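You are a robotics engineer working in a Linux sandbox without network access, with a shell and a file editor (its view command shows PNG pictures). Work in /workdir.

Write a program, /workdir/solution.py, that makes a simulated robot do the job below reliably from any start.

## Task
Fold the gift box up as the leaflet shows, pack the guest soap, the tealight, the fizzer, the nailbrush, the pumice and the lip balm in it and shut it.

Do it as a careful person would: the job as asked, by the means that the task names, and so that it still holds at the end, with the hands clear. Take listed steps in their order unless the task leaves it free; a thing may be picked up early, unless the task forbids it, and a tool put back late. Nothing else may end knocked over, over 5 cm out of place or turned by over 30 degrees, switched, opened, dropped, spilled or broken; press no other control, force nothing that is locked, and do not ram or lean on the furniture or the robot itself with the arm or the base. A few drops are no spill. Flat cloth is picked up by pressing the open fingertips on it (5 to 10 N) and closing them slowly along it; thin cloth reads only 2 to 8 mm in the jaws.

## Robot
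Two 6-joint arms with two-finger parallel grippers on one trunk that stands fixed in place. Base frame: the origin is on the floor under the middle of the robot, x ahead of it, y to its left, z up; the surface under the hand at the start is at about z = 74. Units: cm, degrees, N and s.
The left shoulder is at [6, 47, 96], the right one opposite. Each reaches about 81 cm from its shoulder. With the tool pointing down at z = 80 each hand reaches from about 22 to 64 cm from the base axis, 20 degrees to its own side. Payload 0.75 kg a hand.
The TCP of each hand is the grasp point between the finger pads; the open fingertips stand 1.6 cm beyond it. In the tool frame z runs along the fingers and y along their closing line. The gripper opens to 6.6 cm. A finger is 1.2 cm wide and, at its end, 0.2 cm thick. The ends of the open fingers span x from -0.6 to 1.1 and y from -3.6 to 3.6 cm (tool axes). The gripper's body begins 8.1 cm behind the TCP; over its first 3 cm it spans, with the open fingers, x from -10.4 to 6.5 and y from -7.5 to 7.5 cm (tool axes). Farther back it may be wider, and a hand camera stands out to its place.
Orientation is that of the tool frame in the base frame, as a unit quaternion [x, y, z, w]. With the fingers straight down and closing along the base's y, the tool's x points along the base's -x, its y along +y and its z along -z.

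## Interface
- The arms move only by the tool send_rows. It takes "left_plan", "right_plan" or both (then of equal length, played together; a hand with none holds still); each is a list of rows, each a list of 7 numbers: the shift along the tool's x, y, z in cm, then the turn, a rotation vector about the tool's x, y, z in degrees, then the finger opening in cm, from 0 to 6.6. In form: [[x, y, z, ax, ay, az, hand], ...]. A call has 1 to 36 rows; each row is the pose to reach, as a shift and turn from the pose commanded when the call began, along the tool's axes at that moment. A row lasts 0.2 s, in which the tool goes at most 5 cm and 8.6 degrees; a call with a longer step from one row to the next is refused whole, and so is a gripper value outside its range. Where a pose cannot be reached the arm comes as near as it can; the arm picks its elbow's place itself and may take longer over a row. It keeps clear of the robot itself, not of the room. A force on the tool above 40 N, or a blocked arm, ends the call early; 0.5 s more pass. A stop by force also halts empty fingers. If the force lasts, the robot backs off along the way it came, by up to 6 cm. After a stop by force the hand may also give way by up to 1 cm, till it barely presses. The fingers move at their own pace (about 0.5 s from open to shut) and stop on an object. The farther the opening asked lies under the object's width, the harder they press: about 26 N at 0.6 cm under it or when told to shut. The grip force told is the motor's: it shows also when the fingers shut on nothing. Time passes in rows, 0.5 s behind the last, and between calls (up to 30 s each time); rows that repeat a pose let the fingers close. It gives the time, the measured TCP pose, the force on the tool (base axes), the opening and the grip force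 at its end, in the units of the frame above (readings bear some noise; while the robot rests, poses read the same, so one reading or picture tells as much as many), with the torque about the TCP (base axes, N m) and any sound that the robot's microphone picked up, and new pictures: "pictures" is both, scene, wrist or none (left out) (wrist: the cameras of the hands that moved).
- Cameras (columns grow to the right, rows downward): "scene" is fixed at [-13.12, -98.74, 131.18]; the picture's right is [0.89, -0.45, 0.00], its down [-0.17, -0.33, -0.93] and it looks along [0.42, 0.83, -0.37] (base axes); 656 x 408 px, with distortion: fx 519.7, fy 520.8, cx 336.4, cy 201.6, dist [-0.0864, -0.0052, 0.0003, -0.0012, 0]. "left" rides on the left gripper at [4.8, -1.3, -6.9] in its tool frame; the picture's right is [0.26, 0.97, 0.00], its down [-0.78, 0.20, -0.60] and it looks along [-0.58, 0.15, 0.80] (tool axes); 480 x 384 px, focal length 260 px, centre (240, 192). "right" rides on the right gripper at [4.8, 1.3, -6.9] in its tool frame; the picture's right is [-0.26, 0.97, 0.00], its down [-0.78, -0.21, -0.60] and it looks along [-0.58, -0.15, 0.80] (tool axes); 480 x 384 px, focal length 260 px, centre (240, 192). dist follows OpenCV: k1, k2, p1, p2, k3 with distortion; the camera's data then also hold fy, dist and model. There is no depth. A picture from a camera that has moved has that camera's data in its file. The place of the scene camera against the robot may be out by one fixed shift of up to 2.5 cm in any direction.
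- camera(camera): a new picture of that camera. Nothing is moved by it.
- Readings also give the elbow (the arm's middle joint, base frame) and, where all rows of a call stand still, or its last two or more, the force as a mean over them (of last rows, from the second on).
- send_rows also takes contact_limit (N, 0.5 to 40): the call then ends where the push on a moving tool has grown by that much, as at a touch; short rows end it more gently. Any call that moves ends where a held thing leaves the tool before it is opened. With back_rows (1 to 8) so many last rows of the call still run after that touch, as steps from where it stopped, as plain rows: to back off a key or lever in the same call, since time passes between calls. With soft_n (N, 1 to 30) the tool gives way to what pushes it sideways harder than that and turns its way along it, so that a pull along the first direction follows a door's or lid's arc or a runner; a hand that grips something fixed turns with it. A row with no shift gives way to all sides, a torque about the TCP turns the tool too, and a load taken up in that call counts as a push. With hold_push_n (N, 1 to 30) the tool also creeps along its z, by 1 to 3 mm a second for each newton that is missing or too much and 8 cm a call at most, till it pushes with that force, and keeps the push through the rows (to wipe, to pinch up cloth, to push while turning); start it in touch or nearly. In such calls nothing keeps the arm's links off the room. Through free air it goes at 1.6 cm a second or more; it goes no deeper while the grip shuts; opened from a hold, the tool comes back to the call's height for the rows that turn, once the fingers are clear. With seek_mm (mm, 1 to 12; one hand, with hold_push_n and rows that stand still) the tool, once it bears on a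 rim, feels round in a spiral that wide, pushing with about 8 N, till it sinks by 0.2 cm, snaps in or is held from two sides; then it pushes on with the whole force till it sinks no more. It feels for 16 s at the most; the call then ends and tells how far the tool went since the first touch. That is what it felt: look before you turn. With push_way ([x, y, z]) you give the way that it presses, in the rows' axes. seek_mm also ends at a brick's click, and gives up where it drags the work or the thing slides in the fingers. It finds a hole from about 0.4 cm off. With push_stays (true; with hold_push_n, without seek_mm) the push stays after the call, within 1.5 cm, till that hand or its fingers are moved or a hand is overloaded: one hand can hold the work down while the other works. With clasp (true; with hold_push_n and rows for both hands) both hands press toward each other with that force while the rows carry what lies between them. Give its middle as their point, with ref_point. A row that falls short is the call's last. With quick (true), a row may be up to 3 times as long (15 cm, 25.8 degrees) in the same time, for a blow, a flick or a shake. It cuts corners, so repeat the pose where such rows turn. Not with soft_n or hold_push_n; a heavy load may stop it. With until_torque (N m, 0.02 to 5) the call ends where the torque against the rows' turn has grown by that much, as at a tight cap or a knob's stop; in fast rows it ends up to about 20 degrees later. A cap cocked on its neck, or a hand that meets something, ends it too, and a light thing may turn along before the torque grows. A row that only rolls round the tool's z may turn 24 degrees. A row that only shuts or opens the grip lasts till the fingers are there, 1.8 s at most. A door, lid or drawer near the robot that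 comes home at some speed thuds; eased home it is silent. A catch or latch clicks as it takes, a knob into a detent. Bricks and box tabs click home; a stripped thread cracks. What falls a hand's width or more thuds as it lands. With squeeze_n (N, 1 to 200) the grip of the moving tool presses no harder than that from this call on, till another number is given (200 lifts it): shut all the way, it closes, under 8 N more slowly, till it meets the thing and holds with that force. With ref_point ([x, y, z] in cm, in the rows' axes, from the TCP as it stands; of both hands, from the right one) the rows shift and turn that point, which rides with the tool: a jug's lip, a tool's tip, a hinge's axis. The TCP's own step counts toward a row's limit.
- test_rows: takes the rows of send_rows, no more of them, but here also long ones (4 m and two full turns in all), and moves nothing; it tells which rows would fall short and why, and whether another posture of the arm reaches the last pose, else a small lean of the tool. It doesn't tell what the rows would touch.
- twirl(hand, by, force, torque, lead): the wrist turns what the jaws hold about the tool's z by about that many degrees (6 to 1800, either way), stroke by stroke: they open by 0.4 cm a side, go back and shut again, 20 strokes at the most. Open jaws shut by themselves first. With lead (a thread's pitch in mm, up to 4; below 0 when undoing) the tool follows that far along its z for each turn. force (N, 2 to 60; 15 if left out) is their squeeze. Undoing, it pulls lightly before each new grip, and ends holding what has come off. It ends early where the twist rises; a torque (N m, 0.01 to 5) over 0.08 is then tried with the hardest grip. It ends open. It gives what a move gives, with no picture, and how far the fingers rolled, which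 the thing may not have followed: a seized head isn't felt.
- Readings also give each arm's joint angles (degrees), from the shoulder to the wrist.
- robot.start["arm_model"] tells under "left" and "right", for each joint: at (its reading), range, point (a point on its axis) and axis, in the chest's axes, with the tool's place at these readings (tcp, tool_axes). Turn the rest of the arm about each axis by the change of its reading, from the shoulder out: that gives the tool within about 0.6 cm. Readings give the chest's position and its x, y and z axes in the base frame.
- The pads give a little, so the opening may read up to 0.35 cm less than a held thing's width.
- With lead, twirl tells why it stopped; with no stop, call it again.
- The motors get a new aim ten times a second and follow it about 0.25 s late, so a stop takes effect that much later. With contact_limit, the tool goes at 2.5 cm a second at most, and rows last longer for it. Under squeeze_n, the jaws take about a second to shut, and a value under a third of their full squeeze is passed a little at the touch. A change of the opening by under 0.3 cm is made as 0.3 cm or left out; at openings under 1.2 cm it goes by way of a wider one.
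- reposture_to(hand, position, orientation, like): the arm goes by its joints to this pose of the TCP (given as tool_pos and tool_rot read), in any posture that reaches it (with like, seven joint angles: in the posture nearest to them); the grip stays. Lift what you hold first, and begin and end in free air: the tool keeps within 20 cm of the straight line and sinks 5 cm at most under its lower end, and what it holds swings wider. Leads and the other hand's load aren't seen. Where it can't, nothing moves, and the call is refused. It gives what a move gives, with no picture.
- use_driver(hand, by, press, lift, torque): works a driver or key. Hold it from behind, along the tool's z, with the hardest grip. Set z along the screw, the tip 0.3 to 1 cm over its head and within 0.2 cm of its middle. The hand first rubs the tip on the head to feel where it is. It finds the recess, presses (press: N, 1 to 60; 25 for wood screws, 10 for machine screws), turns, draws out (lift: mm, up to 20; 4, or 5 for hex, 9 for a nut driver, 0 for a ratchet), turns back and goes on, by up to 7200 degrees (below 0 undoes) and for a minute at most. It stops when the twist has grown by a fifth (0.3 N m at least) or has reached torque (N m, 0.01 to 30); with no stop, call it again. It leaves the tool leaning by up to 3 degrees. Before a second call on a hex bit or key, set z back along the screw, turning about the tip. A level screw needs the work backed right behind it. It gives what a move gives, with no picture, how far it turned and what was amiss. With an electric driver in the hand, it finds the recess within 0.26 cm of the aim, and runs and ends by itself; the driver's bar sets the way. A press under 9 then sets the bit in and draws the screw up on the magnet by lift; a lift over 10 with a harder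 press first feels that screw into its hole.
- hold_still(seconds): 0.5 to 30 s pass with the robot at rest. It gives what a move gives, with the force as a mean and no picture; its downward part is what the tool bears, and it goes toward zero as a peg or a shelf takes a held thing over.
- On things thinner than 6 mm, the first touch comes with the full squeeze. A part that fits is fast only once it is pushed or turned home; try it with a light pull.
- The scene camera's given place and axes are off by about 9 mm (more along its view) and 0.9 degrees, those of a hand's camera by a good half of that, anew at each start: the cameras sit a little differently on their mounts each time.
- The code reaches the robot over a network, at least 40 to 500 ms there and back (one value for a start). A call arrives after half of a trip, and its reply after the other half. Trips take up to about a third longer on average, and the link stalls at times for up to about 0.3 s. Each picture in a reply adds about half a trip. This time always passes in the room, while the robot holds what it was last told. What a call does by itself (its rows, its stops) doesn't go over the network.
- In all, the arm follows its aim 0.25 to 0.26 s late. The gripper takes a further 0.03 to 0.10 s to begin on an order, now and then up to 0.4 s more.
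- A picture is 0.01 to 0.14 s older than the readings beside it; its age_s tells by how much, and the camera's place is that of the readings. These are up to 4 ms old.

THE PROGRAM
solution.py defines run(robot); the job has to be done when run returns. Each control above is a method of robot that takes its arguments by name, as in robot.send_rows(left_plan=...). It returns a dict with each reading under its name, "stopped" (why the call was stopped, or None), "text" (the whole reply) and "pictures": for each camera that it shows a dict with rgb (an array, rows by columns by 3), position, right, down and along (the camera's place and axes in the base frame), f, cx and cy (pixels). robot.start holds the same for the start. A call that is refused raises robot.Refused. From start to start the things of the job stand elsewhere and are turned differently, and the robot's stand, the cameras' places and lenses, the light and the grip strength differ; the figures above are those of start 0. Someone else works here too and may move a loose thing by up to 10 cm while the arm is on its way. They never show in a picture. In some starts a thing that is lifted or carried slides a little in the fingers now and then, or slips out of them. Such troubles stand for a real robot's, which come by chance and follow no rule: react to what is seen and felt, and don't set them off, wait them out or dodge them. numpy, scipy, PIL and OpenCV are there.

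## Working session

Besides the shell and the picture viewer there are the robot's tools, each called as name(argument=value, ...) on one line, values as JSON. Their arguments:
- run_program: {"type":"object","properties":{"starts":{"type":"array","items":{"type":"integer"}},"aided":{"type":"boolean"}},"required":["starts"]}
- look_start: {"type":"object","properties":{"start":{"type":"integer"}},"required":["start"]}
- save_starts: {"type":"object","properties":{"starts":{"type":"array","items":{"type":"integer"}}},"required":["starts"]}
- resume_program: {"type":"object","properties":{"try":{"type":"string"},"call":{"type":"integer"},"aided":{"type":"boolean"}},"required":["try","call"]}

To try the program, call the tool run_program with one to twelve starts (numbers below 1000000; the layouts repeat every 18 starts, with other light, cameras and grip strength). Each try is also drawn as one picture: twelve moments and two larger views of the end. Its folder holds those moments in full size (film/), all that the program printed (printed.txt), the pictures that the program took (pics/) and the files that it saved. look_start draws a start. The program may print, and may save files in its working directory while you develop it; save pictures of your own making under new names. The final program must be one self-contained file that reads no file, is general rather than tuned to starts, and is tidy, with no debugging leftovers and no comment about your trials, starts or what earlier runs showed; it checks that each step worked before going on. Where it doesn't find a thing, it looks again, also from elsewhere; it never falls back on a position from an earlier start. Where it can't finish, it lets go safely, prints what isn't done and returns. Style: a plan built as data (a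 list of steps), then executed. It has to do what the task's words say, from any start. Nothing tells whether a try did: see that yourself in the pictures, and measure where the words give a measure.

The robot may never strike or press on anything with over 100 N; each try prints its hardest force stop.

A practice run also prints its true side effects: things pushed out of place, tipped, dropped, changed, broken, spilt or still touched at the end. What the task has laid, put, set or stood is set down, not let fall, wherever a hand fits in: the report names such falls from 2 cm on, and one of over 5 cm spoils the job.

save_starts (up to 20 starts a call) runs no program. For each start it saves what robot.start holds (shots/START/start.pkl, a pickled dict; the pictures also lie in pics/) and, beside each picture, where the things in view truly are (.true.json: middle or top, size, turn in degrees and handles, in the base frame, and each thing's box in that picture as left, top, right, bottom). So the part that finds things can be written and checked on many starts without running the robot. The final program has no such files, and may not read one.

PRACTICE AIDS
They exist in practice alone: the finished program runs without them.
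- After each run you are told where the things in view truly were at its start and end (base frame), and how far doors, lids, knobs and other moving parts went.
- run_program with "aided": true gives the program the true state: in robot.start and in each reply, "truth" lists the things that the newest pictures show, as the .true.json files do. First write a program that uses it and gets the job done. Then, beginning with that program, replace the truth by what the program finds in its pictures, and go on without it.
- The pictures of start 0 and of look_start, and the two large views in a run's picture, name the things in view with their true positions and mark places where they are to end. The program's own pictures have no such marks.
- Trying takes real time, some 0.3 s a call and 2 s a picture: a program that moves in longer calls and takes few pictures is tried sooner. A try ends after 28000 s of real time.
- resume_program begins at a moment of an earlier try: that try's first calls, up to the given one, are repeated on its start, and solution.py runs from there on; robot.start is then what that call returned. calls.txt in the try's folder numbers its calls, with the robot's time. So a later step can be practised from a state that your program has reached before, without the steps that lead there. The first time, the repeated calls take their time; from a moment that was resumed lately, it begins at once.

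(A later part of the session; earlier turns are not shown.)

```bash
cd /workdir; cat src/j_work.py src/l_plan.py
```

```text
# ---------------------------------------------------------------- moving among the things on the table

HOME = vec(25, -5, 90, 0, 80, 0)
UNCHARTED = vec(72, 0, 88), np.eye(3), vec(14, 40, 14)


class Bench:
    """Both hands at the box: what is known of the table, and the moves that all steps are made of."""

    def __init__(self, hands):
        self.hands = hands
        self.box = None
        self.doubts = dict.fromkeys(PANELS, 0.0)
        self.edge = 38.0
        self.leaflet = UNCHARTED
        self.wares = {}
        self.packed = {}
        self.holder = None
        self.depth = dict.fromkeys(hands.arms, 0.0)
        self.turned, self.tried = None, []

    def things(self, without=None):
        """What stands on the table beside the box, as blocks."""
        return [self.leaflet] + [WARES[name].block(place) for name, place in self.wares.items() if name != without]

    def blocks(self, spare=0.0):
        return [(middle, axes, half + spare) for middle, axes, half in self.box.blocks() + self.things()]

    # ------------------------------------------------------------ through free air

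    def leg(self, arm, begin, end, opening, blocks):
        """A free course between two postures, with the shoulder raised as far as it has to be, or None."""
        times = np.linspace(0, 1, 17)
        for lift in (0, 5, 12, 22, 32):
            course = begin + np.outer(times, end - begin) - np.outer(lift * np.sin(np.pi * times), (0, 1, 0, 0, 0, 0))
            tips, rots = map(np.array, zip(*map(arm.pose, course)))
            free = np.min([*room(tips, rots, opening, blocks), apart(tips, rots, opening, self.hands.other(arm))], 0)
            if np.all(free > np.minimum(1.5, np.minimum(free[0] + 4 * times, free[-1] + 4 - 4 * times)) - 0.05):
                return course

    def route(self, arm, q, opening, spare):
        """Rows that take an arm through free air to these readings, or None; the fingers move in the middle of the way."""
        blocks = self.blocks(spare)

        def ways_out(joints, gap):
            """Courses that lead from a posture into freer air."""
            yield [joints[None]]
            tip, rot = arm.pose(joints)
            for way in (6 * UP, -7 * rot[:, 2], 6 * UP - 8 * rot[:, 2], 14 * UP, 16 * UP - 12 * rot[:, 2],
                        vec(6, 0, 12), vec(8, -8 * arm.sign, 8), vec(-5, -8 * arm.sign, 14)):
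                there, margin = arm.reach(tip + way, rot)
                first = self.leg(arm, joints, there, gap, blocks) if margin > 0 else None
                if first is not None:
                    yield [first]
                    second = self.leg(arm, there, np.append(HOME[:5], there[5]), gap, blocks)
                    if second is not None:
                        yield [first, second]

        ends = [], []
        for options in zip_longest(ways_out(arm.aim, arm.opening), ways_out(q, opening)):
            for side, option in enumerate(options):
                if option is None:
                    continue
                ends[side].append(option)
                for out, back in product(*([option] if k == side else ends[k] for k in (0, 1))):
                    middle = self.leg(arm, out[-1][-1], back[-1][-1], max(opening, arm.opening), blocks)
                    if middle is not None:
                        parts = ([(course, arm.opening) for course in out] + [(middle, opening)]
                                 + [(course[::-1], opening) for course in back[::-1]])
                        return [row for course, gap in parts if len(course) > 1
                                for row in self.hands.follow(arm, course, gap)]

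    def play(self, plans, rest=0, **options):
        if not self.hands.play(plans, rest, **options):
            raise Failed(self.hands.reply["stopped"] or "a hand fell short of its path")

    def travel(self, arm, q, opening, spare=0.0, picture=False):
        """Take an arm to these readings; the other one makes way unless it holds the box."""
        if self.holder and self.holder[0] is arm:
            self.let_go()
        self.hands.anchor(arm)
        rows, other = self.route(arm, q, opening, spare), self.hands.other(arm)
        if rows is None and not self.holder:
            self.hands.anchor(other)
            self.play({other: self.route(other, np.append(HOME[:5], other.aim[5]), other.opening, spare)})
            rows = self.route(arm, q, opening, spare)
        if rows is None:
            raise Failed("the %s hand finds no free way" % arm.name)
        self.play({arm: rows}, 2 * picture, pictures="wrist" if picture else None)

    def park(self, arm):
        if np.abs(arm.aim - HOME)[:5].max() > 1:
            self.travel(arm, np.append(HOME[:5], arm.aim[5]), arm.opening)

    def withdraw(self, arm):
        """Open the fingers on what they hold and lift the hand out, the way that has the most room."""
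        wanted = min(arm.gap + 1, WIDE_OPEN) if self.packed else WIDE_OPEN
        opening = max(arm.opening, wanted if arm.gap > 0.12 else 0)
        tip, rot = arm.pose()
        options = [(sum(min(room(tip + share * way, rot, opening, self.blocks())) for share in (0.3, 0.6, 1)), k, way)
                   for k, way in enumerate((6 * UP, -6 * rot[:, 2], 4 * UP - 3 * rot[:, 2], *(4 * UP + 3 * np.cross(UP, w)
                                            for w in (rot[:, 0], -rot[:, 0], rot[:, 1], -rot[:, 1]))))
                   if arm.reach(tip + way, rot)[1] > 0]
        arm.steady = False
        if options and min(room(tip, rot, opening, self.blocks())) < 3:
            self.hands.move(arm, [(tip, rot, opening)] * 3 + [(tip + max(options)[2], rot)], 5, squeeze_n=200)

    def recover(self):
        """Bring both hands into free air, the holding one last."""
        arms = sorted(self.hands.arms, key=lambda arm: arm.steady)
        self.holder, self.depth = None, dict.fromkeys(arms, 0.0)
        for move, arm in product((self.withdraw, self.park), arms):
            with suppress(Failed, self.hands.robot.Refused):
                move(arm)

    # ------------------------------------------------------------ keeping the box in sight

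    def expect(self, angles, doubt):
        self.box = self.box.bent(angles)
        self.doubts |= dict.fromkeys(angles, doubt)

    def glance(self, arm, search=False):
        """Follow the box in the picture that an arm's camera has now. Says whether it fits."""
        view = self.hands.view(arm)
        box, doubts, share = track(view, self.box, self.doubts, 0.7)
        if share < 0.5 and search:
            place = match_box(view.card_map(), self.box, view.camera[0], 13, 45)
            box, doubts, share = track(view, self.box.at(place), self.doubts, 1.2)
        if share >= 0.5:
            self.box, self.doubts = box, {name: doubt and max(doubt, 2.0) for name, doubt in doubts.items()}
        return share >= 0.5

    def look(self, *panels, busy=None):
        """Look at the box, from elsewhere if need be, till it is made out and the angles of some panels are known."""
        arms = [arm for arm in self.hands.arms if arm is not busy and not arm.steady]
        used = []
        for _ in range(4):
            targets = np.concatenate([self.box.corners(name) for name in ("base", *panels)])
            options = []
            for arm in arms:
                q, eyes, seen = vantages(arm, self.hands.other(arm), targets, self.blocks(), (25, 32, 39))
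                worth = seen.mean(1) - 0.002 * np.abs(q - arm.aim).max(1)
                for name in panels:
                    sight = self.box.on(name, PANELS[name].length) - eyes
                    worth += 15 * np.abs(sight @ self.box.frame(name)[1][:, 0]) / np.sum(sight ** 2, 1) / len(panels)
                for eye in used:
                    worth -= np.exp(-np.linalg.norm(eyes - eye, axis=1) / 10)
                options += [(worth.max(), arm, q[worth.argmax()], eyes[worth.argmax()])] if len(q) else []
            if not options:
                break
            _, arm, q, eye = max(options, key=lambda option: option[0])
            used.append(eye)
            self.travel(arm, q, WIDE_OPEN, picture=True)
            if self.glance(arm, search=True) and all(self.doubts[name] < 5 for name in panels):
                return
        raise Failed("the box is not made out")

    def arrive(self, arm, stroke, turn_of_hand):
        """Take a hand to the start of a stroke, and make sure that the box still lies where it did."""
        planned = self.box.place
        self.enter(arm, stroke, turn_of_hand, picture=True)
        if not self.glance(arm):
            self.look()
            self.check_place(planned)
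            if not self.holder:
                self.park(self.hands.other(arm))
            self.enter(arm, stroke, turn_of_hand)
        self.check_place(planned)

    def check_place(self, planned):
        if np.linalg.norm(wrap(self.box.place - planned) / (1.5, 1.5, 8)) > 1:
            raise Failed("the box has moved")

    def scout(self, arm, targets, count, ranges):
        """Views from which an arm's camera covers some points of the table."""
        q, _, seen = vantages(arm, self.hands.other(arm), targets, self.blocks(), ranges)
        wanted = np.ones(len(targets))
        for _ in range(min(count, len(q))):
            k = (seen @ wanted / len(targets) - 0.0006 * np.abs(q - arm.aim).max(1)).argmax()
            self.travel(arm, q[k], WIDE_OPEN, picture=True)
            wanted[seen[k]] *= 0.2
            seen[np.abs(q - q[k]).max(1) < 25] = False
            yield self.hands.view(arm)

    # ------------------------------------------------------------ in touch

    def aim(self, arm, stroke, turn_of_hand, touch):
        tip, rot = stroke.pose(touch, turn_of_hand)
        return *arm.pressing(tip + self.depth[arm] * UP, rot, touch.force), touch.opening

    def run(self, arm, stroke, turn_of_hand, touches, speed=5.0, rest=1, **options):
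        """Play touches of a stroke, while the holding hand leans against their level push."""
        plans = {arm: []}
        for touch in touches:
            rows = self.hands.line(arm, [self.aim(arm, stroke, turn_of_hand, touch)], speed, (plans[arm] or [None])[-1])
            plans[arm] += rows
            if self.holder and self.holder[0] is not arm:
                other, hold, held = self.holder
                press = hold.touches[-1]
                press = press._replace(force=press.force - touch.force * (0.6, 0.6, 0))
                begin = plans[other][-1][0] if plans.setdefault(other, []) else other.aim
                end = other.reach(*self.aim(other, hold, held, press)[:2])[0]
                plans[other] += [(begin + (end - begin) * (k + 1) / len(rows), other.opening) for k in range(len(rows))]
        self.play({mover: rows for mover, rows in plans.items()
                   if mover is arm or max(np.abs(q - mover.aim).max() for q, _ in rows) > 0.15}, rest, **options)

    def miss(self, arm, stroke, touch):
        """How far the fingertip is from where a touch wants it."""
        tip, rot = arm.pose()
        return tip - self.depth[arm] * UP - stroke.pose(touch, touch.pitch.T @ rot)[0]

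    def drive(self, arm, stroke, turn_of_hand, touches):
        """Play touches one by one and adapt the push so that the fingertip keeps up."""
        extra = 0.0
        for k, touch in enumerate(touches + touches[-1:] * 3):
            self.run(arm, stroke, turn_of_hand, [touch.harder(extra)], 6.0, 0)
            way = unit(touch.force)
            lag = -self.miss(arm, stroke, touch) @ way
            give = (arm.pose(arm.joints + arm.give(arm.joints) @ way)[0] - arm.pose()[0]) @ way
            extra = np.clip(extra + 0.6 * lag / give, -0.7 * np.linalg.norm(touch.force), 14)
            if k >= len(touches) - 1 and lag < 0.25:
                break

    def run_both(self, workers, pairs):
        """Play pairs of touches with both arms, each with its stroke and its hand's turn."""
        plans = {arm: [(arm.aim, 0)] for arm, _, _ in workers}
        for pair in pairs:
            for (arm, stroke, turn_of_hand), touch in zip(workers, pair):
                end = arm.reach(*self.aim(arm, stroke, turn_of_hand, touch)[:2])[0]
                plans[arm] += [(q, 0) for q in np.linspace(plans[arm][-1][0], end, 4)[1:]]
        self.play(plans, 1)

    def enter(self, arm, stroke, turn_of_hand, **options):
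        first = stroke.touches[0]
        self.travel(arm, arm.reach(*stroke.pose(first, turn_of_hand))[0], first.opening, **options)

    def let_go(self):
        """The holding hand leaves the box."""
        if self.holder:
            arm, hold, turn_of_hand = self.holder
            self.park(self.hands.other(arm))
            arm.steady, self.holder = False, None
            self.run(arm, hold, turn_of_hand, [hold.touches[-2], hold.touches[-3], hold.touches[1]], 8, 0)
        self.depth = dict.fromkeys(self.hands.arms, 0.0)

    # ------------------------------------------------------------ bringing the box to where the hands can work

    def can_go(self, place):
        """Whether the box stays on the table and off the other things, at a place and on its way there."""
        rim = (edge_points(self.box, np.arange(0, len(EDGE_POINTS), 4))[0] - self.box.point(0, 0))
        step = vec(*(place - self.box.place)[:2], wrap(place[2] - self.box.place[2]))
        gaps = [distance(rim @ rot_z(share * step[2]).T + self.box.point(0, 0) + share * step * (1, 1, 0),
                         self.things()).min() for share in np.linspace(0, 1, 7)]
        return place[0] > self.edge + 6.5 and min(gaps) >= min(gaps[0], 1.0)

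    def ferry(self, place):
        """The best worth, arm, stroke and turn of the hand with which the box is taken to a place."""
        sides = [side for side in ("right side", "left side") if self.box.angles[side] > 75]
        options = [(0.0, None, None, None)]
        for arm, stroke in product(self.hands.arms, [carrying(self.box, side, place) for side in sides]
                                   or [sliding(self.box, place)]):
            turns, worth = rank(arm, stroke, self.things())
            options += [(worth[0], arm, stroke, turns[0])] if len(turns) else []
        return max(options, key=lambda option: option[0])

    def station(self, worth_at, liked):
        """A place that the box can be taken to, near a liked one, that is worth more than the present one, or None.
        The liked one is given for a lid toward the robot's right."""
        here, flat = self.box.place, max(self.box.angles["right side"], self.box.angles["left side"]) <= 75
        places = np.array(list(product(np.arange(34, 52, 1.5), np.arange(-15, 16, 2.5), np.arange(140, 221, 10.0))))
        costs = np.linalg.norm((places - liked) / (2, 5, 12), axis=1)
        if cos(here[2]) > 0:
            places = places * (1, -1, -1) + (0, 0, 180)
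        if flat:
            costs[np.abs(wrap(places[:, 2] - here[2])) > np.abs(wrap(places[:, 2] - here[2])).min()] = np.inf
            places[:, 2] = here[2]
        costs += 0.3 * np.linalg.norm(wrap(places - here) / (2, 5, 12), axis=1)
        costs[np.linalg.norm(wrap(places - here) / (1, 1, 5), axis=1) < 1] = np.inf
        best, tried = (worth_at(self.box) + 0.03, None), 0
        while best[0] < 0.33 and tried < 40 and np.isfinite(costs.min()):
            place = places[costs.argmin()]
            costs[costs.argmin()] = np.inf
            if self.can_go(place):
                tried += 1
                worth = worth_at(self.box.at(place))
                if worth > best[0] and self.ferry(place)[0] > 0.1:
                    best = worth, place
                costs += (0.8 if worth < 0.1 else 0.2) * np.exp(-np.sum((wrap(places - place) / (2, 5, 12)) ** 2, 1))
        return best[1]

    def shift(self, place):
        _, arm, stroke, turn_of_hand = self.ferry(place)
        self.park(self.hands.other(arm))
        self.arrive(arm, stroke, turn_of_hand)
        touches = stroke.touches[1:]
        self.run(arm, stroke, turn_of_hand, touches[:1], 8, 1)
        self.run(arm, stroke, turn_of_hand, touches[1:2], 8, 0)
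        self.run(arm, stroke, turn_of_hand, touches[2:3], 3, 3)
        begin = arm.pose()[0]
        try:
            self.run(arm, stroke, turn_of_hand, touches[3:-2], 4, 2)
        finally:
            done = np.linalg.norm(arm.pose()[0] - begin) / (np.linalg.norm(touches[-3].point - touches[2].point) + 1e-6)
            self.box = self.box.at(place if done > 0.8 else self.box.place + done * wrap(place - self.box.place))
        self.run(arm, stroke, turn_of_hand, touches[-2:-1], 3, 2)
        self.run(arm, stroke, turn_of_hand, touches[-1:], 8, 0)
        self.look()

    def settle(self, worth_at, liked):
        """Leave the box where it is if the place is worth enough, else take it to a better one."""
        self.let_go()
        for enough in (0.25, 0.15, 0.1):
            place = None if worth_at(self.box) >= enough else self.station(worth_at, liked)
            if place is None:
                return
            self.shift(place)

    def prepare(self, make, liked):
        """Bring the box to where the stroke and a hold that make gives can be done, put the hold on and bring the
        working hand to its start. Gives that arm and its turn, which is unlike those that failed at this step."""
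        @cache
        def shared(box):
            work, holds = make(box)
            if work is None:
                return 0, None
            fresh = np.ones(len(work.turns), bool)
            for failed in self.tried:
                fresh &= np.einsum("nij,ij->n", work.turns, rot_z(box.place[2]) @ failed) < 1 + 2 * cos(12)
            work = work._replace(turns=work.turns[fresh])
            holds = [hold for hold in holds if hold.touches[-1].point[0] > self.edge + 1]
            return *cast(self.hands.arms, work, holds, self.things()), work

        self.settle(lambda box: shared(box)[0], liked)
        if shared(self.box)[1] is None:
            self.tried = []
            raise Failed("no way is found for the hands")
        _, arm, turn_of_hand, held, hold, work = shared(self.box)
        other = self.hands.other(arm)
        self.turned = rot_z(-self.box.place[2]) @ turn_of_hand
        self.park(arm)
        self.arrive(other, hold, held)
        shift = self.box.point(0, 0) - hold.touches[0].box.point(0, 0)
        hold = hold._replace(touches=[touch._replace(point=touch.point + shift) for touch in hold.touches])
        self.run(other, hold, held, hold.touches[1:2] * 2 + hold.touches[-3:-2], 10)
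        self.run(other, hold, held, hold.touches[-2:], 3)
        self.holder, other.steady = (other, hold, held), True
        self.arrive(arm, work, turn_of_hand)
        return arm, turn_of_hand


# ---------------------------------------------------------------- the plan

class Step(NamedTuple):
    what: str
    action: Callable
    arguments: tuple = ()


MIDDLE = 40, 0, 180
SLOTS = {"guest soap": (-4.6, 3.0, 90), "tealight": (5.5, -2.4, 0), "fizzer": (1.1, -2.4, 0),
         "nailbrush": (0.0, 3.0, 90), "pumice": (4.7, 3.0, 90), "lip balm": (-4.3, -3.0, 0)}


def make_plan(box):
    """The steps of the job. Each fold names the place of the box at which the arms reach it best."""
    near, far = ("right", "left") if cos(box.place[2]) < 0 else ("left", "right")
    side_holds, wing_holds, flap_holds = ((3, 0), (6, 0)), ((3, 17), (3, 14), (0, 13)), ((0, 15), (0, 13.5))
    return [
        Step("fold up the near side", fold_up, (near + " side", 0, side_holds, 163, 85, (42, 0, 180))),
        Step("fold up the far side", fold_up, (far + " side", 0, side_holds, 163, 85, (37, 0, 180))),
        *(Step("turn in the %s front ear" % side, turn_in, (side + " front ear", MIDDLE)) for side in (far, near)),
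        Step("roll the front wall over and lock it", lock_front, (MIDDLE,)),
        *(Step("turn in the %s back ear" % side, turn_in, (side + " back ear", MIDDLE)) for side in (far, near)),
        Step("fold the far wing of the lid", fold_up, (far + " wing", -0.8, wing_holds, 168, 89, (40, 8, 170))),
        Step("fold the flap of the lid", fold_up, ("flap", 0, flap_holds, 118, 58, (40, 8, 175))),
        Step("fold the near wing of the lid", fold_up, (near + " wing", -0.8, wing_holds, 168, 89, (40, 10, 188))),
        Step("raise the back wall", raise_back, (near + " wing", MIDDLE)),
        *(Step("pack the " + name, pack, (name, slot)) for name, slot in SLOTS.items()),
        Step("shut the lid", shut_lid, (MIDDLE,))]


def attempt(bench, step, tries=4):
    """Do a step; after a trouble get the hands clear, look again and go on from what is seen."""
    bench.tried = []
    for count in range(tries):
        bench.turned = None
        try:
            if count and bench.box:
                bench.look(*(name for name, doubt in bench.doubts.items() if doubt > 5))
            step.action(bench, *step.arguments)
            return True
        except (Failed, bench.hands.robot.Refused) as trouble:
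            print("Trying to %s: %s." % (step.what, trouble))
            bench.tried += [] if bench.turned is None else [bench.turned]
            bench.recover()
    return False


def finish(bench):
    bench.let_go()
    for arm in bench.hands.arms:
        bench.park(arm)


def run(robot):
    bench = Bench(Hands(robot))
    if not attempt(bench, Step("find the box and the things", chart_table)):
        print("Nothing is done: the box was not found.")
        return
    plan = make_plan(bench.box)
    while plan and attempt(bench, plan[0]):
        plan.pop(0)
    attempt(bench, Step("take the hands clear", finish), 1)
    print("Not done: %s." % "; ".join(step.what for step in plan) if plan else "The box is folded, packed and shut.")
```

```bash
cd /workdir; cat src/k_steps.py
```

```text
# ---------------------------------------------------------------- the steps

def chart_table(bench):
    """Calibrate on the flat box, then find the table's edge, the leaflet and the things to pack."""
    place, views = survey(bench.hands)
    bench.box = Box(place)
    for arm in bench.hands.arms:
        bench.park(arm)
    for arm in bench.hands.arms:
        views += bench.scout(arm, table_side(arm, 24), 3, (36, 44, 52))
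        bench.park(arm)
    chart = Chart(views, 0, bench.edge)
    bench.edge = min(chart.near_edge(), place[0] - 8)
    bench.leaflet = chart.leaflet(bench.edge)
    bench.wares = find_wares(views, WARES, bench.edge, bench.blocks())
    for name in WARES:
        if name not in bench.wares:
            search(bench, name)


def table_side(arm, edge):
    return np.array([(x, -arm.sign * y, TABLE) for x in np.arange(edge, 77, 4) for y in range(10, 55, 4)])


def side_of(panel):
    return 1 if panel.startswith("right") else -1 if panel.startswith("left") else 0


def overhang(bench, box, panel, along):
    """Whether a flat panel's edge hangs over that of the table; None where the two are too close to tell."""
    ends = [box.on(panel, PANELS[panel].length + away, along)[0] - bench.edge for away in (0, 1.3)]
    return True if max(ends) < -1.2 else False if min(ends) > 1 else None


def pry(bench, arm, turn_of_hand, panel, along, hinge, push):
    """Lift a flat panel by its edge till its crease keeps it off the table."""
    slips = 0
    for aside in (0, 0, 0, 0.7, -0.7, 0, 0.7, -0.7):
        hanging = bool(overhang(bench, bench.box, panel, along))
        stroke = prying(bench.box, panel, along + aside, hinge, push + 2 * min(slips, 2), hanging)
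        touches = stroke.touches
        for _ in range(3):
            bench.run(arm, stroke, turn_of_hand, touches[1:3])
            high = 0 if hanging else bench.miss(arm, stroke, touches[2])[2]
            bench.depth[arm] += np.clip(high, -0.8, 0.8)
            if abs(high) < 0.25:
                break
        bench.run(arm, stroke, turn_of_hand, touches[3:7])
        at_edge = bench.miss(arm, stroke, touches[6])
        if at_edge @ stroke.facing > 1.1 and at_edge[2] > 0.15:
            above = touches[1]._replace(point=touches[1].point + (1.3 + at_edge @ stroke.facing) * stroke.facing)
            bench.run(arm, stroke, turn_of_hand, [above, touches[0]], 8)
            bench.look()
            bench.enter(arm, stroke, turn_of_hand)
            continue
        bench.run(arm, stroke, turn_of_hand, touches[7:13], 1.2)
        slipped = (bench.miss(arm, stroke, touches[12]) - at_edge) @ stroke.facing > 1.5
        slips += slipped
        bench.run(arm, stroke, turn_of_hand, touches[13:] + touches[:1], 8, 2, pictures="wrist")
        bench.expect({hinge: bench.box.angles[hinge] + (0 if slipped else 9)}, 8)
        if slipped and bench.glance(arm) and bench.box.angles[hinge] < 3:
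            continue
        bench.look(hinge)
        if lifted(bench.box, panel):
            return
        bench.enter(arm, stroke, turn_of_hand)
    raise Failed("the %s stays flat" % hinge)


def lifted(box, panel):
    return box.on(panel, PANELS[panel].length, 0, -CARD / 2)[2] > TABLE + 0.5


def fold_up(bench, panel, along, holds, bend, least, station):
    """Pry a panel up and bend it so far over that it springs back to at least an angle."""
    if bench.box.angles[panel] >= least:
        return
    if bench.box.angles[panel] > 60:
        bend = min(bend + 10, 170)

    def make(box):
        stroke, hanging = bending(box.bent({panel: max(box.angles[panel], 12)}), panel, along, bend), overhang(
            bench, box, panel, along)
        if not lifted(box, panel):
            first = prying(box, panel, along, panel, 10, hanging)
            stroke = None if hanging is None else first._replace(touches=first.touches + stroke.touches)
        return stroke, [holding(box, -side_of(panel) * x, y, 23) for x, y in holds]

    arm, turn_of_hand = bench.prepare(make, station)
    if not lifted(bench.box, panel):
        pry(bench, arm, turn_of_hand, panel, along, panel, 10)
    for _ in range(3):
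        stroke = bending(bench.box, panel, along, bend)
        bench.enter(arm, stroke, turn_of_hand)
        bench.expect({panel: 0.6 * (bend - 13)}, 90)
        bench.run(arm, stroke, turn_of_hand, stroke.touches[1:-10])
        bench.expect({ear: -20 for ear in family(panel)[1:]}, 45)
        bench.drive(arm, stroke, turn_of_hand, stroke.touches[-10:-5])
        bench.run(arm, stroke, turn_of_hand, stroke.touches[-5:])
        bench.look(panel)
        if bench.box.angles[panel] >= least:
            break
        if bench.box.angles[panel] < 20:
            bench.expect({panel: 0}, 2)
            raise Failed("the finger did not get under the %s" % panel)
        if bench.box.angles[panel] > least - 25:
            bend = min(bend + (least + 4 - bench.box.angles[panel]) / 0.6, 172)
    if bench.box.angles[panel] < least - 3:
        raise Failed("the %s springs back too far" % panel)


def turn_in(bench, ear, station):
    """Sweep an ear in so far that it springs back to about square."""
    end = np.sign(PANELS[ear].crease[1])
    side, bend = PANELS[ear].parent, 155
    if bench.doubts[ear] > 5:
        bench.look(ear)
    if bench.box.angles[ear] >= 78:
        return
    arm, turn_of_hand = bench.prepare(lambda box: (sweeping(box, ear, bend), [
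        holding(box, -side_of(ear) * x, -end * y, 15) for x, y in ((2, 2), (4, 3.5), (0, 4))]), station)
    for _ in range(3):
        stroke = sweeping(bench.box, ear, bend)
        bench.enter(arm, stroke, turn_of_hand)
        bench.expect({ear: 50}, 100)
        bench.expect({side: bench.box.angles[side]}, 6)
        bench.run(arm, stroke, turn_of_hand, stroke.touches[1:10], 8, 3)
        bench.run(arm, stroke, turn_of_hand, stroke.touches[10:], 7)
        bench.expect({ear: 88}, 100)
        bench.look(ear)
        if bench.box.angles[ear] >= 78:
            return
        bend = min(bend + 8, 170)
    raise Failed("the %s springs back too far" % ear)


def front_locked(box):
    return box.angles["front wall"] > 82 and box.angles["wall top"] + box.angles["inner wall"] > 168


def lock_front(bench, station):
    """Raise the front wall, roll its inner half over the ears and click its tabs into the base."""
    if front_locked(bench.box):
        return
    if not lifted(bench.box, "inner wall"):
        arm, turn_of_hand = bench.prepare(lambda box: (prying(box, "inner wall", 0, "front wall", 8, False),
                                                       [holding(box, 0, y, 20) for y in (4, 6)]), station)
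        pry(bench, arm, turn_of_hand, "inner wall", 0, "front wall", 8)
    arm, turn_of_hand = bench.prepare(lambda box: (rolling(box), [holding(box, 0, y, 22) for y in (1, 3, 5)]), station)
    box, stroke, hands = bench.box, rolling(bench.box), bench.hands

    def run(part, speed=3, rest=1, **options):
        """The wall comes and goes between the fingers, which the robot takes for a thing that was lost."""
        for _ in range(3):
            try:
                return bench.run(arm, stroke, turn_of_hand, part, speed, rest, **options)
            except Failed as trouble:
                if "left the tool" not in str(trouble):
                    raise
                part = part[-1:]

    hands.clicks = 0
    bench.expect(rolled(50, 70), 90)
    run(stroke.touches[1:7])
    for touch in stroke.touches[7:]:
        run([touch])
    run([astride(box, 0.4, 0.01)], rest=3)
    rocked = 0
    while arm.gap > 1.3:
        if rocked == 6:
            raise Failed("the tabs jam on the base")
        run([astride(box, 0.8, 0.01, -4, 4, tilt) for tilt in (-7, 0, 7, 14)], rest=2)
        rocked += 1
    for squeeze in (12, 20, 200):
        if hands.clicks < 2:
            run([astride(box, max(arm.pose()[0][2] - TABLE, 0.8), 1.6), astride(box, 2.2, 1.6)], 5, 2)
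            run([astride(box, 2.2, 0.01)], rest=5, squeeze_n=squeeze)
            for down in (8, 14, 20):
                if hands.clicks < 2:
                    run([astride(box, 2, 0.01, down)], rest=2)
            run([astride(box, 1.6, 0.01)], 5, 0)
    run([astride(box, 1.6, 2.4)], 5, 2, squeeze_n=200)
    run([astride(box, 4, 4), astride(box, 8, WIDE_OPEN)], 5)
    if hands.clicks < 2:
        run([on_front(box, 3), on_front(box, 2)], 5, 3)
        run([on_front(box, 0, 8), on_front(box, 0, 16)], rest=2)
        run([on_front(box, 5)], 6)
    if hands.clicks > 1:
        bench.expect(rolled(89, 179), 1)
    bench.look("front wall")
    if not front_locked(bench.box):
        raise Failed("the front wall is not locked")


def with_base_holds(stroke):
    """A stroke on the lid and holds on the base that are out of the lid's way."""
    states = sorted((touch.box for touch in stroke.touches), key=lid_slope)[-3:]
    return stroke, [holding(stroke.touches[0].box, 0, y, 18, states) for y in (-2, 0)] + [
        steadying(stroke.touches[0].box, 0, 18, states)]


def lid_slope(box):
    return box.angles["back wall"] + box.angles["lid"]


def raise_back(bench, wing, station):
    """Swing the lid up by a wing to start the back wall's crease, then push the back wall upright."""
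    if lid_slope(bench.box) < 14:
        arm, turn_of_hand = bench.prepare(lambda box: with_base_holds(hoisting(box, wing)), station)
        stroke = hoisting(bench.box, wing)
        bench.expect({"back wall": 22}, 30)
        bench.expect({"lid": 0}, 2)
        for first, last, rest in ((1, 2, 1), (2, 3, 4), (3, 9, 1), (9, 11, 0), (11, 12, 3), (12, 13, 0)):
            bench.run(arm, stroke, turn_of_hand, stroke.touches[first:last], rest=rest)
        bench.look("back wall", "lid")
        if lid_slope(bench.box) < 14:
            raise Failed("the back wall stays flat")
    if lid_slope(bench.box) < 35:
        arm, turn_of_hand = bench.prepare(lambda box: with_base_holds(raising(box)), station)
        stroke = raising(bench.box)
        bench.expect({"back wall": 40}, 25)
        bench.expect({"lid": 5, "flap": bench.box.angles["flap"]}, 4)
        bench.run(arm, stroke, turn_of_hand, stroke.touches[1:-4])
        bench.run(arm, stroke, turn_of_hand, stroke.touches[-4:], 8)
        bench.look("back wall", "lid")
        if lid_slope(bench.box) < 35:
            raise Failed("the back wall sinks back")


TUCKED, LEVEL = 166, 178


def shutting_strokes(box):
    last = lowering(box)[-1].box
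    return shutting(box), [steadying(box, 0, 18, [last.bent({"lid": last.angles["lid"] + more}) for more in (0, 4, 8)])]


def lid_under(bench, arm):
    """The lid's angle as the fingertip that presses on it tells."""
    _, y, z = (arm.pose()[0] - bench.box.point(0, 7.3, 4.84)) @ rot_z(bench.box.place[2])
    return 94.6 - heading((-y, z))


def tuck_flap(bench, station):
    """Push the lid over and lead its flap in behind the front wall."""
    if bench.box.angles["lid"] > 25:
        bench.expect({"flap": 60}, 70)
        bench.look("flap")
    arm, turn_of_hand = bench.prepare(shutting_strokes, station)
    box = bench.box.bent({"flap": min(bench.box.angles["flap"], 80)})
    pusher, tucker = (arm, shutting(box), turn_of_hand), bench.holder
    other, hold, _ = tucker
    bench.expect({"back wall": 60, "lid": 50}, 90)
    bench.run(*pusher, lowering(box)[1:], 4)
    other.steady, bench.holder = False, None
    clear = Touch(box.point(0, -11, 8.5), box)
    bench.run(*tucker, [hold.touches[-3], clear], 6)
    bench.run(*pusher, [pressing(box, np.clip(122 - box.angles["flap"], 55, 62), 3.5)], 3)
    box = box.bent({"lid": lid_under(bench, arm)})
    if box.angles["lid"] > 68:
        raise Failed("the lid has gone down too early")
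    bench.run(*tucker, [on_flap(box, box.angles["lid"], box.angles["flap"], away) for away in (2.5, 1)], 4)
    pairs = tucking(box, 112)
    bench.run_both((pusher, tucker), pairs[:5])
    bench.run_both((pusher, tucker), pairs[5:])
    bench.run_both((pusher, tucker), leaving(box))
    bench.run(*tucker, [clear], 8, 0)
    if lid_under(bench, arm) < 79:
        raise Failed("the flap does not go in")
    pat_lid(bench, *pusher)


def pat_lid(bench, arm, stroke, turn_of_hand):
    """Press the lid home, lift the hand off and see how the lid stays."""
    touches = patting(bench.box).touches
    bench.run(arm, stroke, turn_of_hand, touches[2:3], 3, 2)
    bench.run(arm, stroke, turn_of_hand, touches[3:], 3)
    bench.expect({"back wall": 88, "lid": 93}, 90)
    bench.expect({"flap": 86}, 2)
    bench.park(bench.hands.other(arm))
    bench.look("lid")


def shut_lid(bench, station):
    """Tuck the lid's flap in, and press the lid till it lies level."""
    if lid_slope(bench.box) < TUCKED:
        tuck_flap(bench, station)
    for _ in range(2):
        if TUCKED <= lid_slope(bench.box) < LEVEL:
            stroke = patting(bench.box)
            arm, (turns, _) = max(((arm, rank(arm, stroke, bench.things())) for arm in bench.hands.arms),
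                                  key=lambda option: option[1][1].max(initial=0))
            if not len(turns):
                raise Failed("no hand reaches the lid")
            bench.enter(arm, stroke, turns[0])
            pat_lid(bench, arm, stroke, turns[0])
    if lid_slope(bench.box) < LEVEL:
        raise Failed("the lid does not stay shut")


# ---------------------------------------------------------------- packing

GRIP = 10


def inside(box, place):
    return bool(np.all(np.abs((place - box.place)[:2] @ rot_z(box.place[2])[:2, :2]) < (9, 7.4)))


def contents(bench, box):
    return [WARES[name].block(slot_place(box, slot)) for name, slot in bench.packed.items()]


def sight_ware(bench, views, name, reach=3):
    """Note where views show a thing, and any other that is not packed yet. Says whether they show it.
    Within a reach of where it last lay its shape is enough, for it may have turned over."""
    names = [other for other in WARES if other not in bench.packed]
    found = find_wares(views, names, bench.edge, bench.box.blocks() + [bench.leaflet])
    if name not in found:
        found |= find_inside(views[-1], name, bench.box, contents(bench, bench.box))
    if name not in found:
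        likes = find_wares(views, [name], bench.edge, bench.box.blocks() + bench.things(name), 0.2)
        found |= {name: place for place in likes.values() if np.hypot(*(place - bench.wares.get(name, 0))[:2]) < reach}
    bench.wares |= {other: place for other, place in found.items() if other == name or other not in bench.wares
                    or np.hypot(*(place - bench.wares[other])[:2]) < 12}
    return name in found


def search(bench, name):
    """Look for a thing round where it last lay, then all over the table. Says whether it was found."""
    areas = [(arm, table_side(arm, bench.edge + 2), 4, (30, 38, 46)) for arm in bench.hands.arms]
    if name in bench.wares:
        last = vec(*bench.wares[name][:2], TABLE)
        areas.sort(key=lambda area: area[0].sign * last[1])
        areas[:0] = [(areas[0][0], middle + vec(*product((-8, 0, 8), (-8, 0, 8), (0,))), 2, (28, 35, 42))
                     for middle in (last, bench.box.point(0, 0))]
    views = []
    for arm, *area in areas:
        bench.park(bench.hands.other(arm))
        for view in bench.scout(arm, *area):
            views.append(view)
            if sight_ware(bench, [view], name):
                return True
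    return bool(views) and sight_ware(bench, views, name, np.inf)


def slot_place(box, slot):
    return vec(*box.point(*slot[:2])[:2], box.place[2] + slot[2])


def lean_of(turns):
    """How far hands lean about their closing line, toward their camera's side or away from it."""
    return np.round(np.degrees(np.arcsin(turns[..., 2, 0])))


class Haul(NamedTuple):
    """A thing's way to a target in the box or on the table; the fingers close across it, or askew by an angle."""
    name: str
    target: tuple
    boxed: bool
    skew: float = 0

    @property
    def width(self):
        return WARES[self.name].size[1 if abs(self.skew) < 45 else 0]

    def held_by(self, arm):
        return -0.6 < arm.gap - self.width < 0.6 + abs(self.skew) / 30

    def stroke(self, box, place, play):
        yaws = range(0, 360, 15) if WARES[self.name].round else (0, 180)
        turns = ramps(rot_z(place[2] + self.skew)[:, 1], (0,), yaws, range(0, 46, 9))
        return handling(box, vec(*place[:2], TABLE + CARD * inside(box, place)), turns,
                        min(self.width + play + abs(self.skew) / 25, WIDE_OPEN))

    def taking(self, box, place):
        return self.stroke(box, place, 1.2 if inside(box, place) else 2.4)

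    def putting(self, box):
        return self.stroke(box, slot_place(box, self.target) if self.boxed else vec(*self.target), 0.5)


def share_haul(bench, box, haul):
    """The best worth, arm and turns of its hand for a haul; the hand leans alike at both ends."""
    best = 0.0, None, None, None
    things = bench.things(haul.name) + contents(bench, box)
    for arm in bench.hands.arms:
        takes, taking = rank(arm, haul.taking(box, bench.wares[haul.name]), things)
        if len(takes):
            puts, putting = rank(arm, haul.putting(box), things)
            worth = (0.8 * np.minimum(taking[:, None], putting) + 0.1 * (taking[:, None] + putting)
                     - 0.002 * np.abs(lean_of(puts))) * (lean_of(takes)[:, None] == lean_of(puts))
            if worth.size and worth.max() > best[0]:
                i, k = np.unravel_index(worth.argmax(), worth.shape)
                best = worth.max(), arm, takes[i], puts[k]
    return best


def take_ware(bench, haul):
    """Grip a thing where it lies. Gives the arm, its stroke and its hand's turns for both ends of the haul."""
    name = haul.name
    for _ in range(4):
        _, arm, take, put = share_haul(bench, bench.box, haul)
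        if arm is None:
            raise Failed("no way is found to move the %s" % name)
        planned = bench.wares[name]
        bench.park(bench.hands.other(arm))
        bench.enter(arm, haul.taking(bench.box, planned), take, picture=True)
        if not sight_ware(bench, [bench.hands.view(arm)], name) and not search(bench, name):
            raise Failed("the %s is not found" % name)
        twist = wrap(2 * (bench.wares[name] - planned)[2]) / 2
        if np.hypot(*(bench.wares[name] - planned)[:2]) < 1.5 and abs(twist) < 15:
            break
    else:
        raise Failed("the %s does not lie still" % name)
    stroke, take = haul.taking(bench.box, bench.wares[name]), rot_z(twist) @ take
    _, near, down = stroke.touches
    bench.enter(arm, stroke, take)
    bench.run(arm, stroke, take, [near, down], 7, 2)
    bench.run(arm, stroke, take, [down._replace(opening=0.01)], rest=7, squeeze_n=GRIP)
    if not haul.held_by(arm):
        raise Failed("the %s is not in the fingers" % name)
    return arm, stroke, take, put


def bring(bench, arm, stroke, turn_of_hand, **options):
    bench.travel(arm, arm.reach(*stroke.pose(stroke.touches[0], turn_of_hand))[0], 0.01, 1.5, **options)


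def lay_ware(bench, haul, arm, stroke, turn_of_hand):
    """Set the held thing down from above, and lift the hand off it."""
    above, near, down = stroke.touches
    bench.run(arm, stroke, turn_of_hand, [touch._replace(opening=0.01)
                                          for touch in (above, near, down._replace(force=-1.5 * UP))], 6, 2)
    if not haul.held_by(arm):
        raise Failed("the %s has slipped out" % haul.name)
    bench.run(arm, stroke, turn_of_hand, [down], rest=3)
    bench.run(arm, stroke, turn_of_hand, [near, above], 8, 0, squeeze_n=200)
    bench.run(arm, stroke, turn_of_hand, [above._replace(opening=WIDE_OPEN)], rest=3, pictures="wrist")


def carry_ware(bench, haul):
    """Take a thing to its target, or after a trouble back to where it lay. Gives the arm, which is left above it."""
    arm, stroke, take, put = take_ware(bench, haul)
    planned = bench.box.place
    try:
        bench.run(arm, stroke, take, [stroke.touches[0]._replace(opening=0.01)], 10, 0)
        bring(bench, arm, haul.putting(bench.box), put, picture=haul.boxed)
        if haul.boxed and not bench.glance(arm):
            bench.look(busy=arm)
            bench.park(bench.hands.other(arm))
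        bench.check_place(planned)
        lay_ware(bench, haul, arm, haul.putting(bench.box), put)
    except (Failed, bench.hands.robot.Refused):
        if haul.held_by(arm):
            tip, rot = arm.pose()
            bench.hands.move(arm, [(np.maximum(tip, (-np.inf, -np.inf, TABLE + 8.5)), rot)])
            bring(bench, arm, stroke, take)
            lay_ware(bench, haul, arm, stroke, take)
        else:
            bench.wares[haul.name] = vec(*arm.pose()[0][:2], 0)
        raise
    return arm


def fetch(bench, name):
    """Move a thing that the hand reaches only at a slant to a free spot nearer to its arm."""
    place = bench.wares[name]
    spots = np.array(list(product(np.arange(bench.edge + 7, 54, 2), np.sign(place[1]) * np.arange(20, 50, 2), (TABLE,))))
    spots = spots[distance(spots, bench.box.blocks() + bench.things(name)) > 7]
    spots = spots[np.argsort(np.hypot(spots[:, 0] - 44, np.abs(spots[:, 1]) - 38))[:12:4]]
    hauls = [Haul(name, (*spot[:2], angle), False, skew) for spot in spots for angle, skew in (
        [(0, 0)] if WARES[name].round else product((0, 45, -45, 90), (0, 15, -15, 30, -30, 90, 78, 102)))]
    if not hauls:
        raise Failed("there is no free spot for the %s" % name)
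    haul = max(hauls, key=lambda h: share_haul(bench, bench.box, h)[0] / (1 + abs(h.skew) / 60))
    carry_ware(bench, haul)
    bench.wares[name] = vec(*haul.target)


def pack(bench, name, slot):
    """Lay a thing in its place in the box."""
    haul = Haul(name, slot, True)
    if name not in bench.wares and not search(bench, name):
        raise Failed("the %s is not found" % name)
    place = bench.wares[name]
    if not inside(bench.box, place):
        stroke = haul.taking(Box((-100, 0, 0)), place)
        upright = stroke._replace(turns=stroke.turns[np.abs(lean_of(stroke.turns)) < 20])
        if max(rank(arm, upright, bench.things(name))[1].max(initial=0) for arm in bench.hands.arms) < 0.2:
            fetch(bench, name)
        lid_side = bench.wares[name][1] * bench.box.way(0, 1)[1] > 0
        bench.settle(lambda box: share_haul(bench, box, haul)[0], (37, -7 if lid_side else 7, 180))
    if inside(bench.box, place) and not share_haul(bench, bench.box, haul)[0]:
        slot = wrap(place - bench.box.place) @ rot_z(bench.box.place[2])
    else:
        arm = carry_ware(bench, haul)
        bench.glance(arm)
        if covered(bench.hands.view(arm), bench.box.point(*slot[:2], CARD + 1.6)) < -0.5:
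            raise Failed("the %s is not in its place" % name)
    del bench.wares[name]
    bench.packed[name] = slot
```

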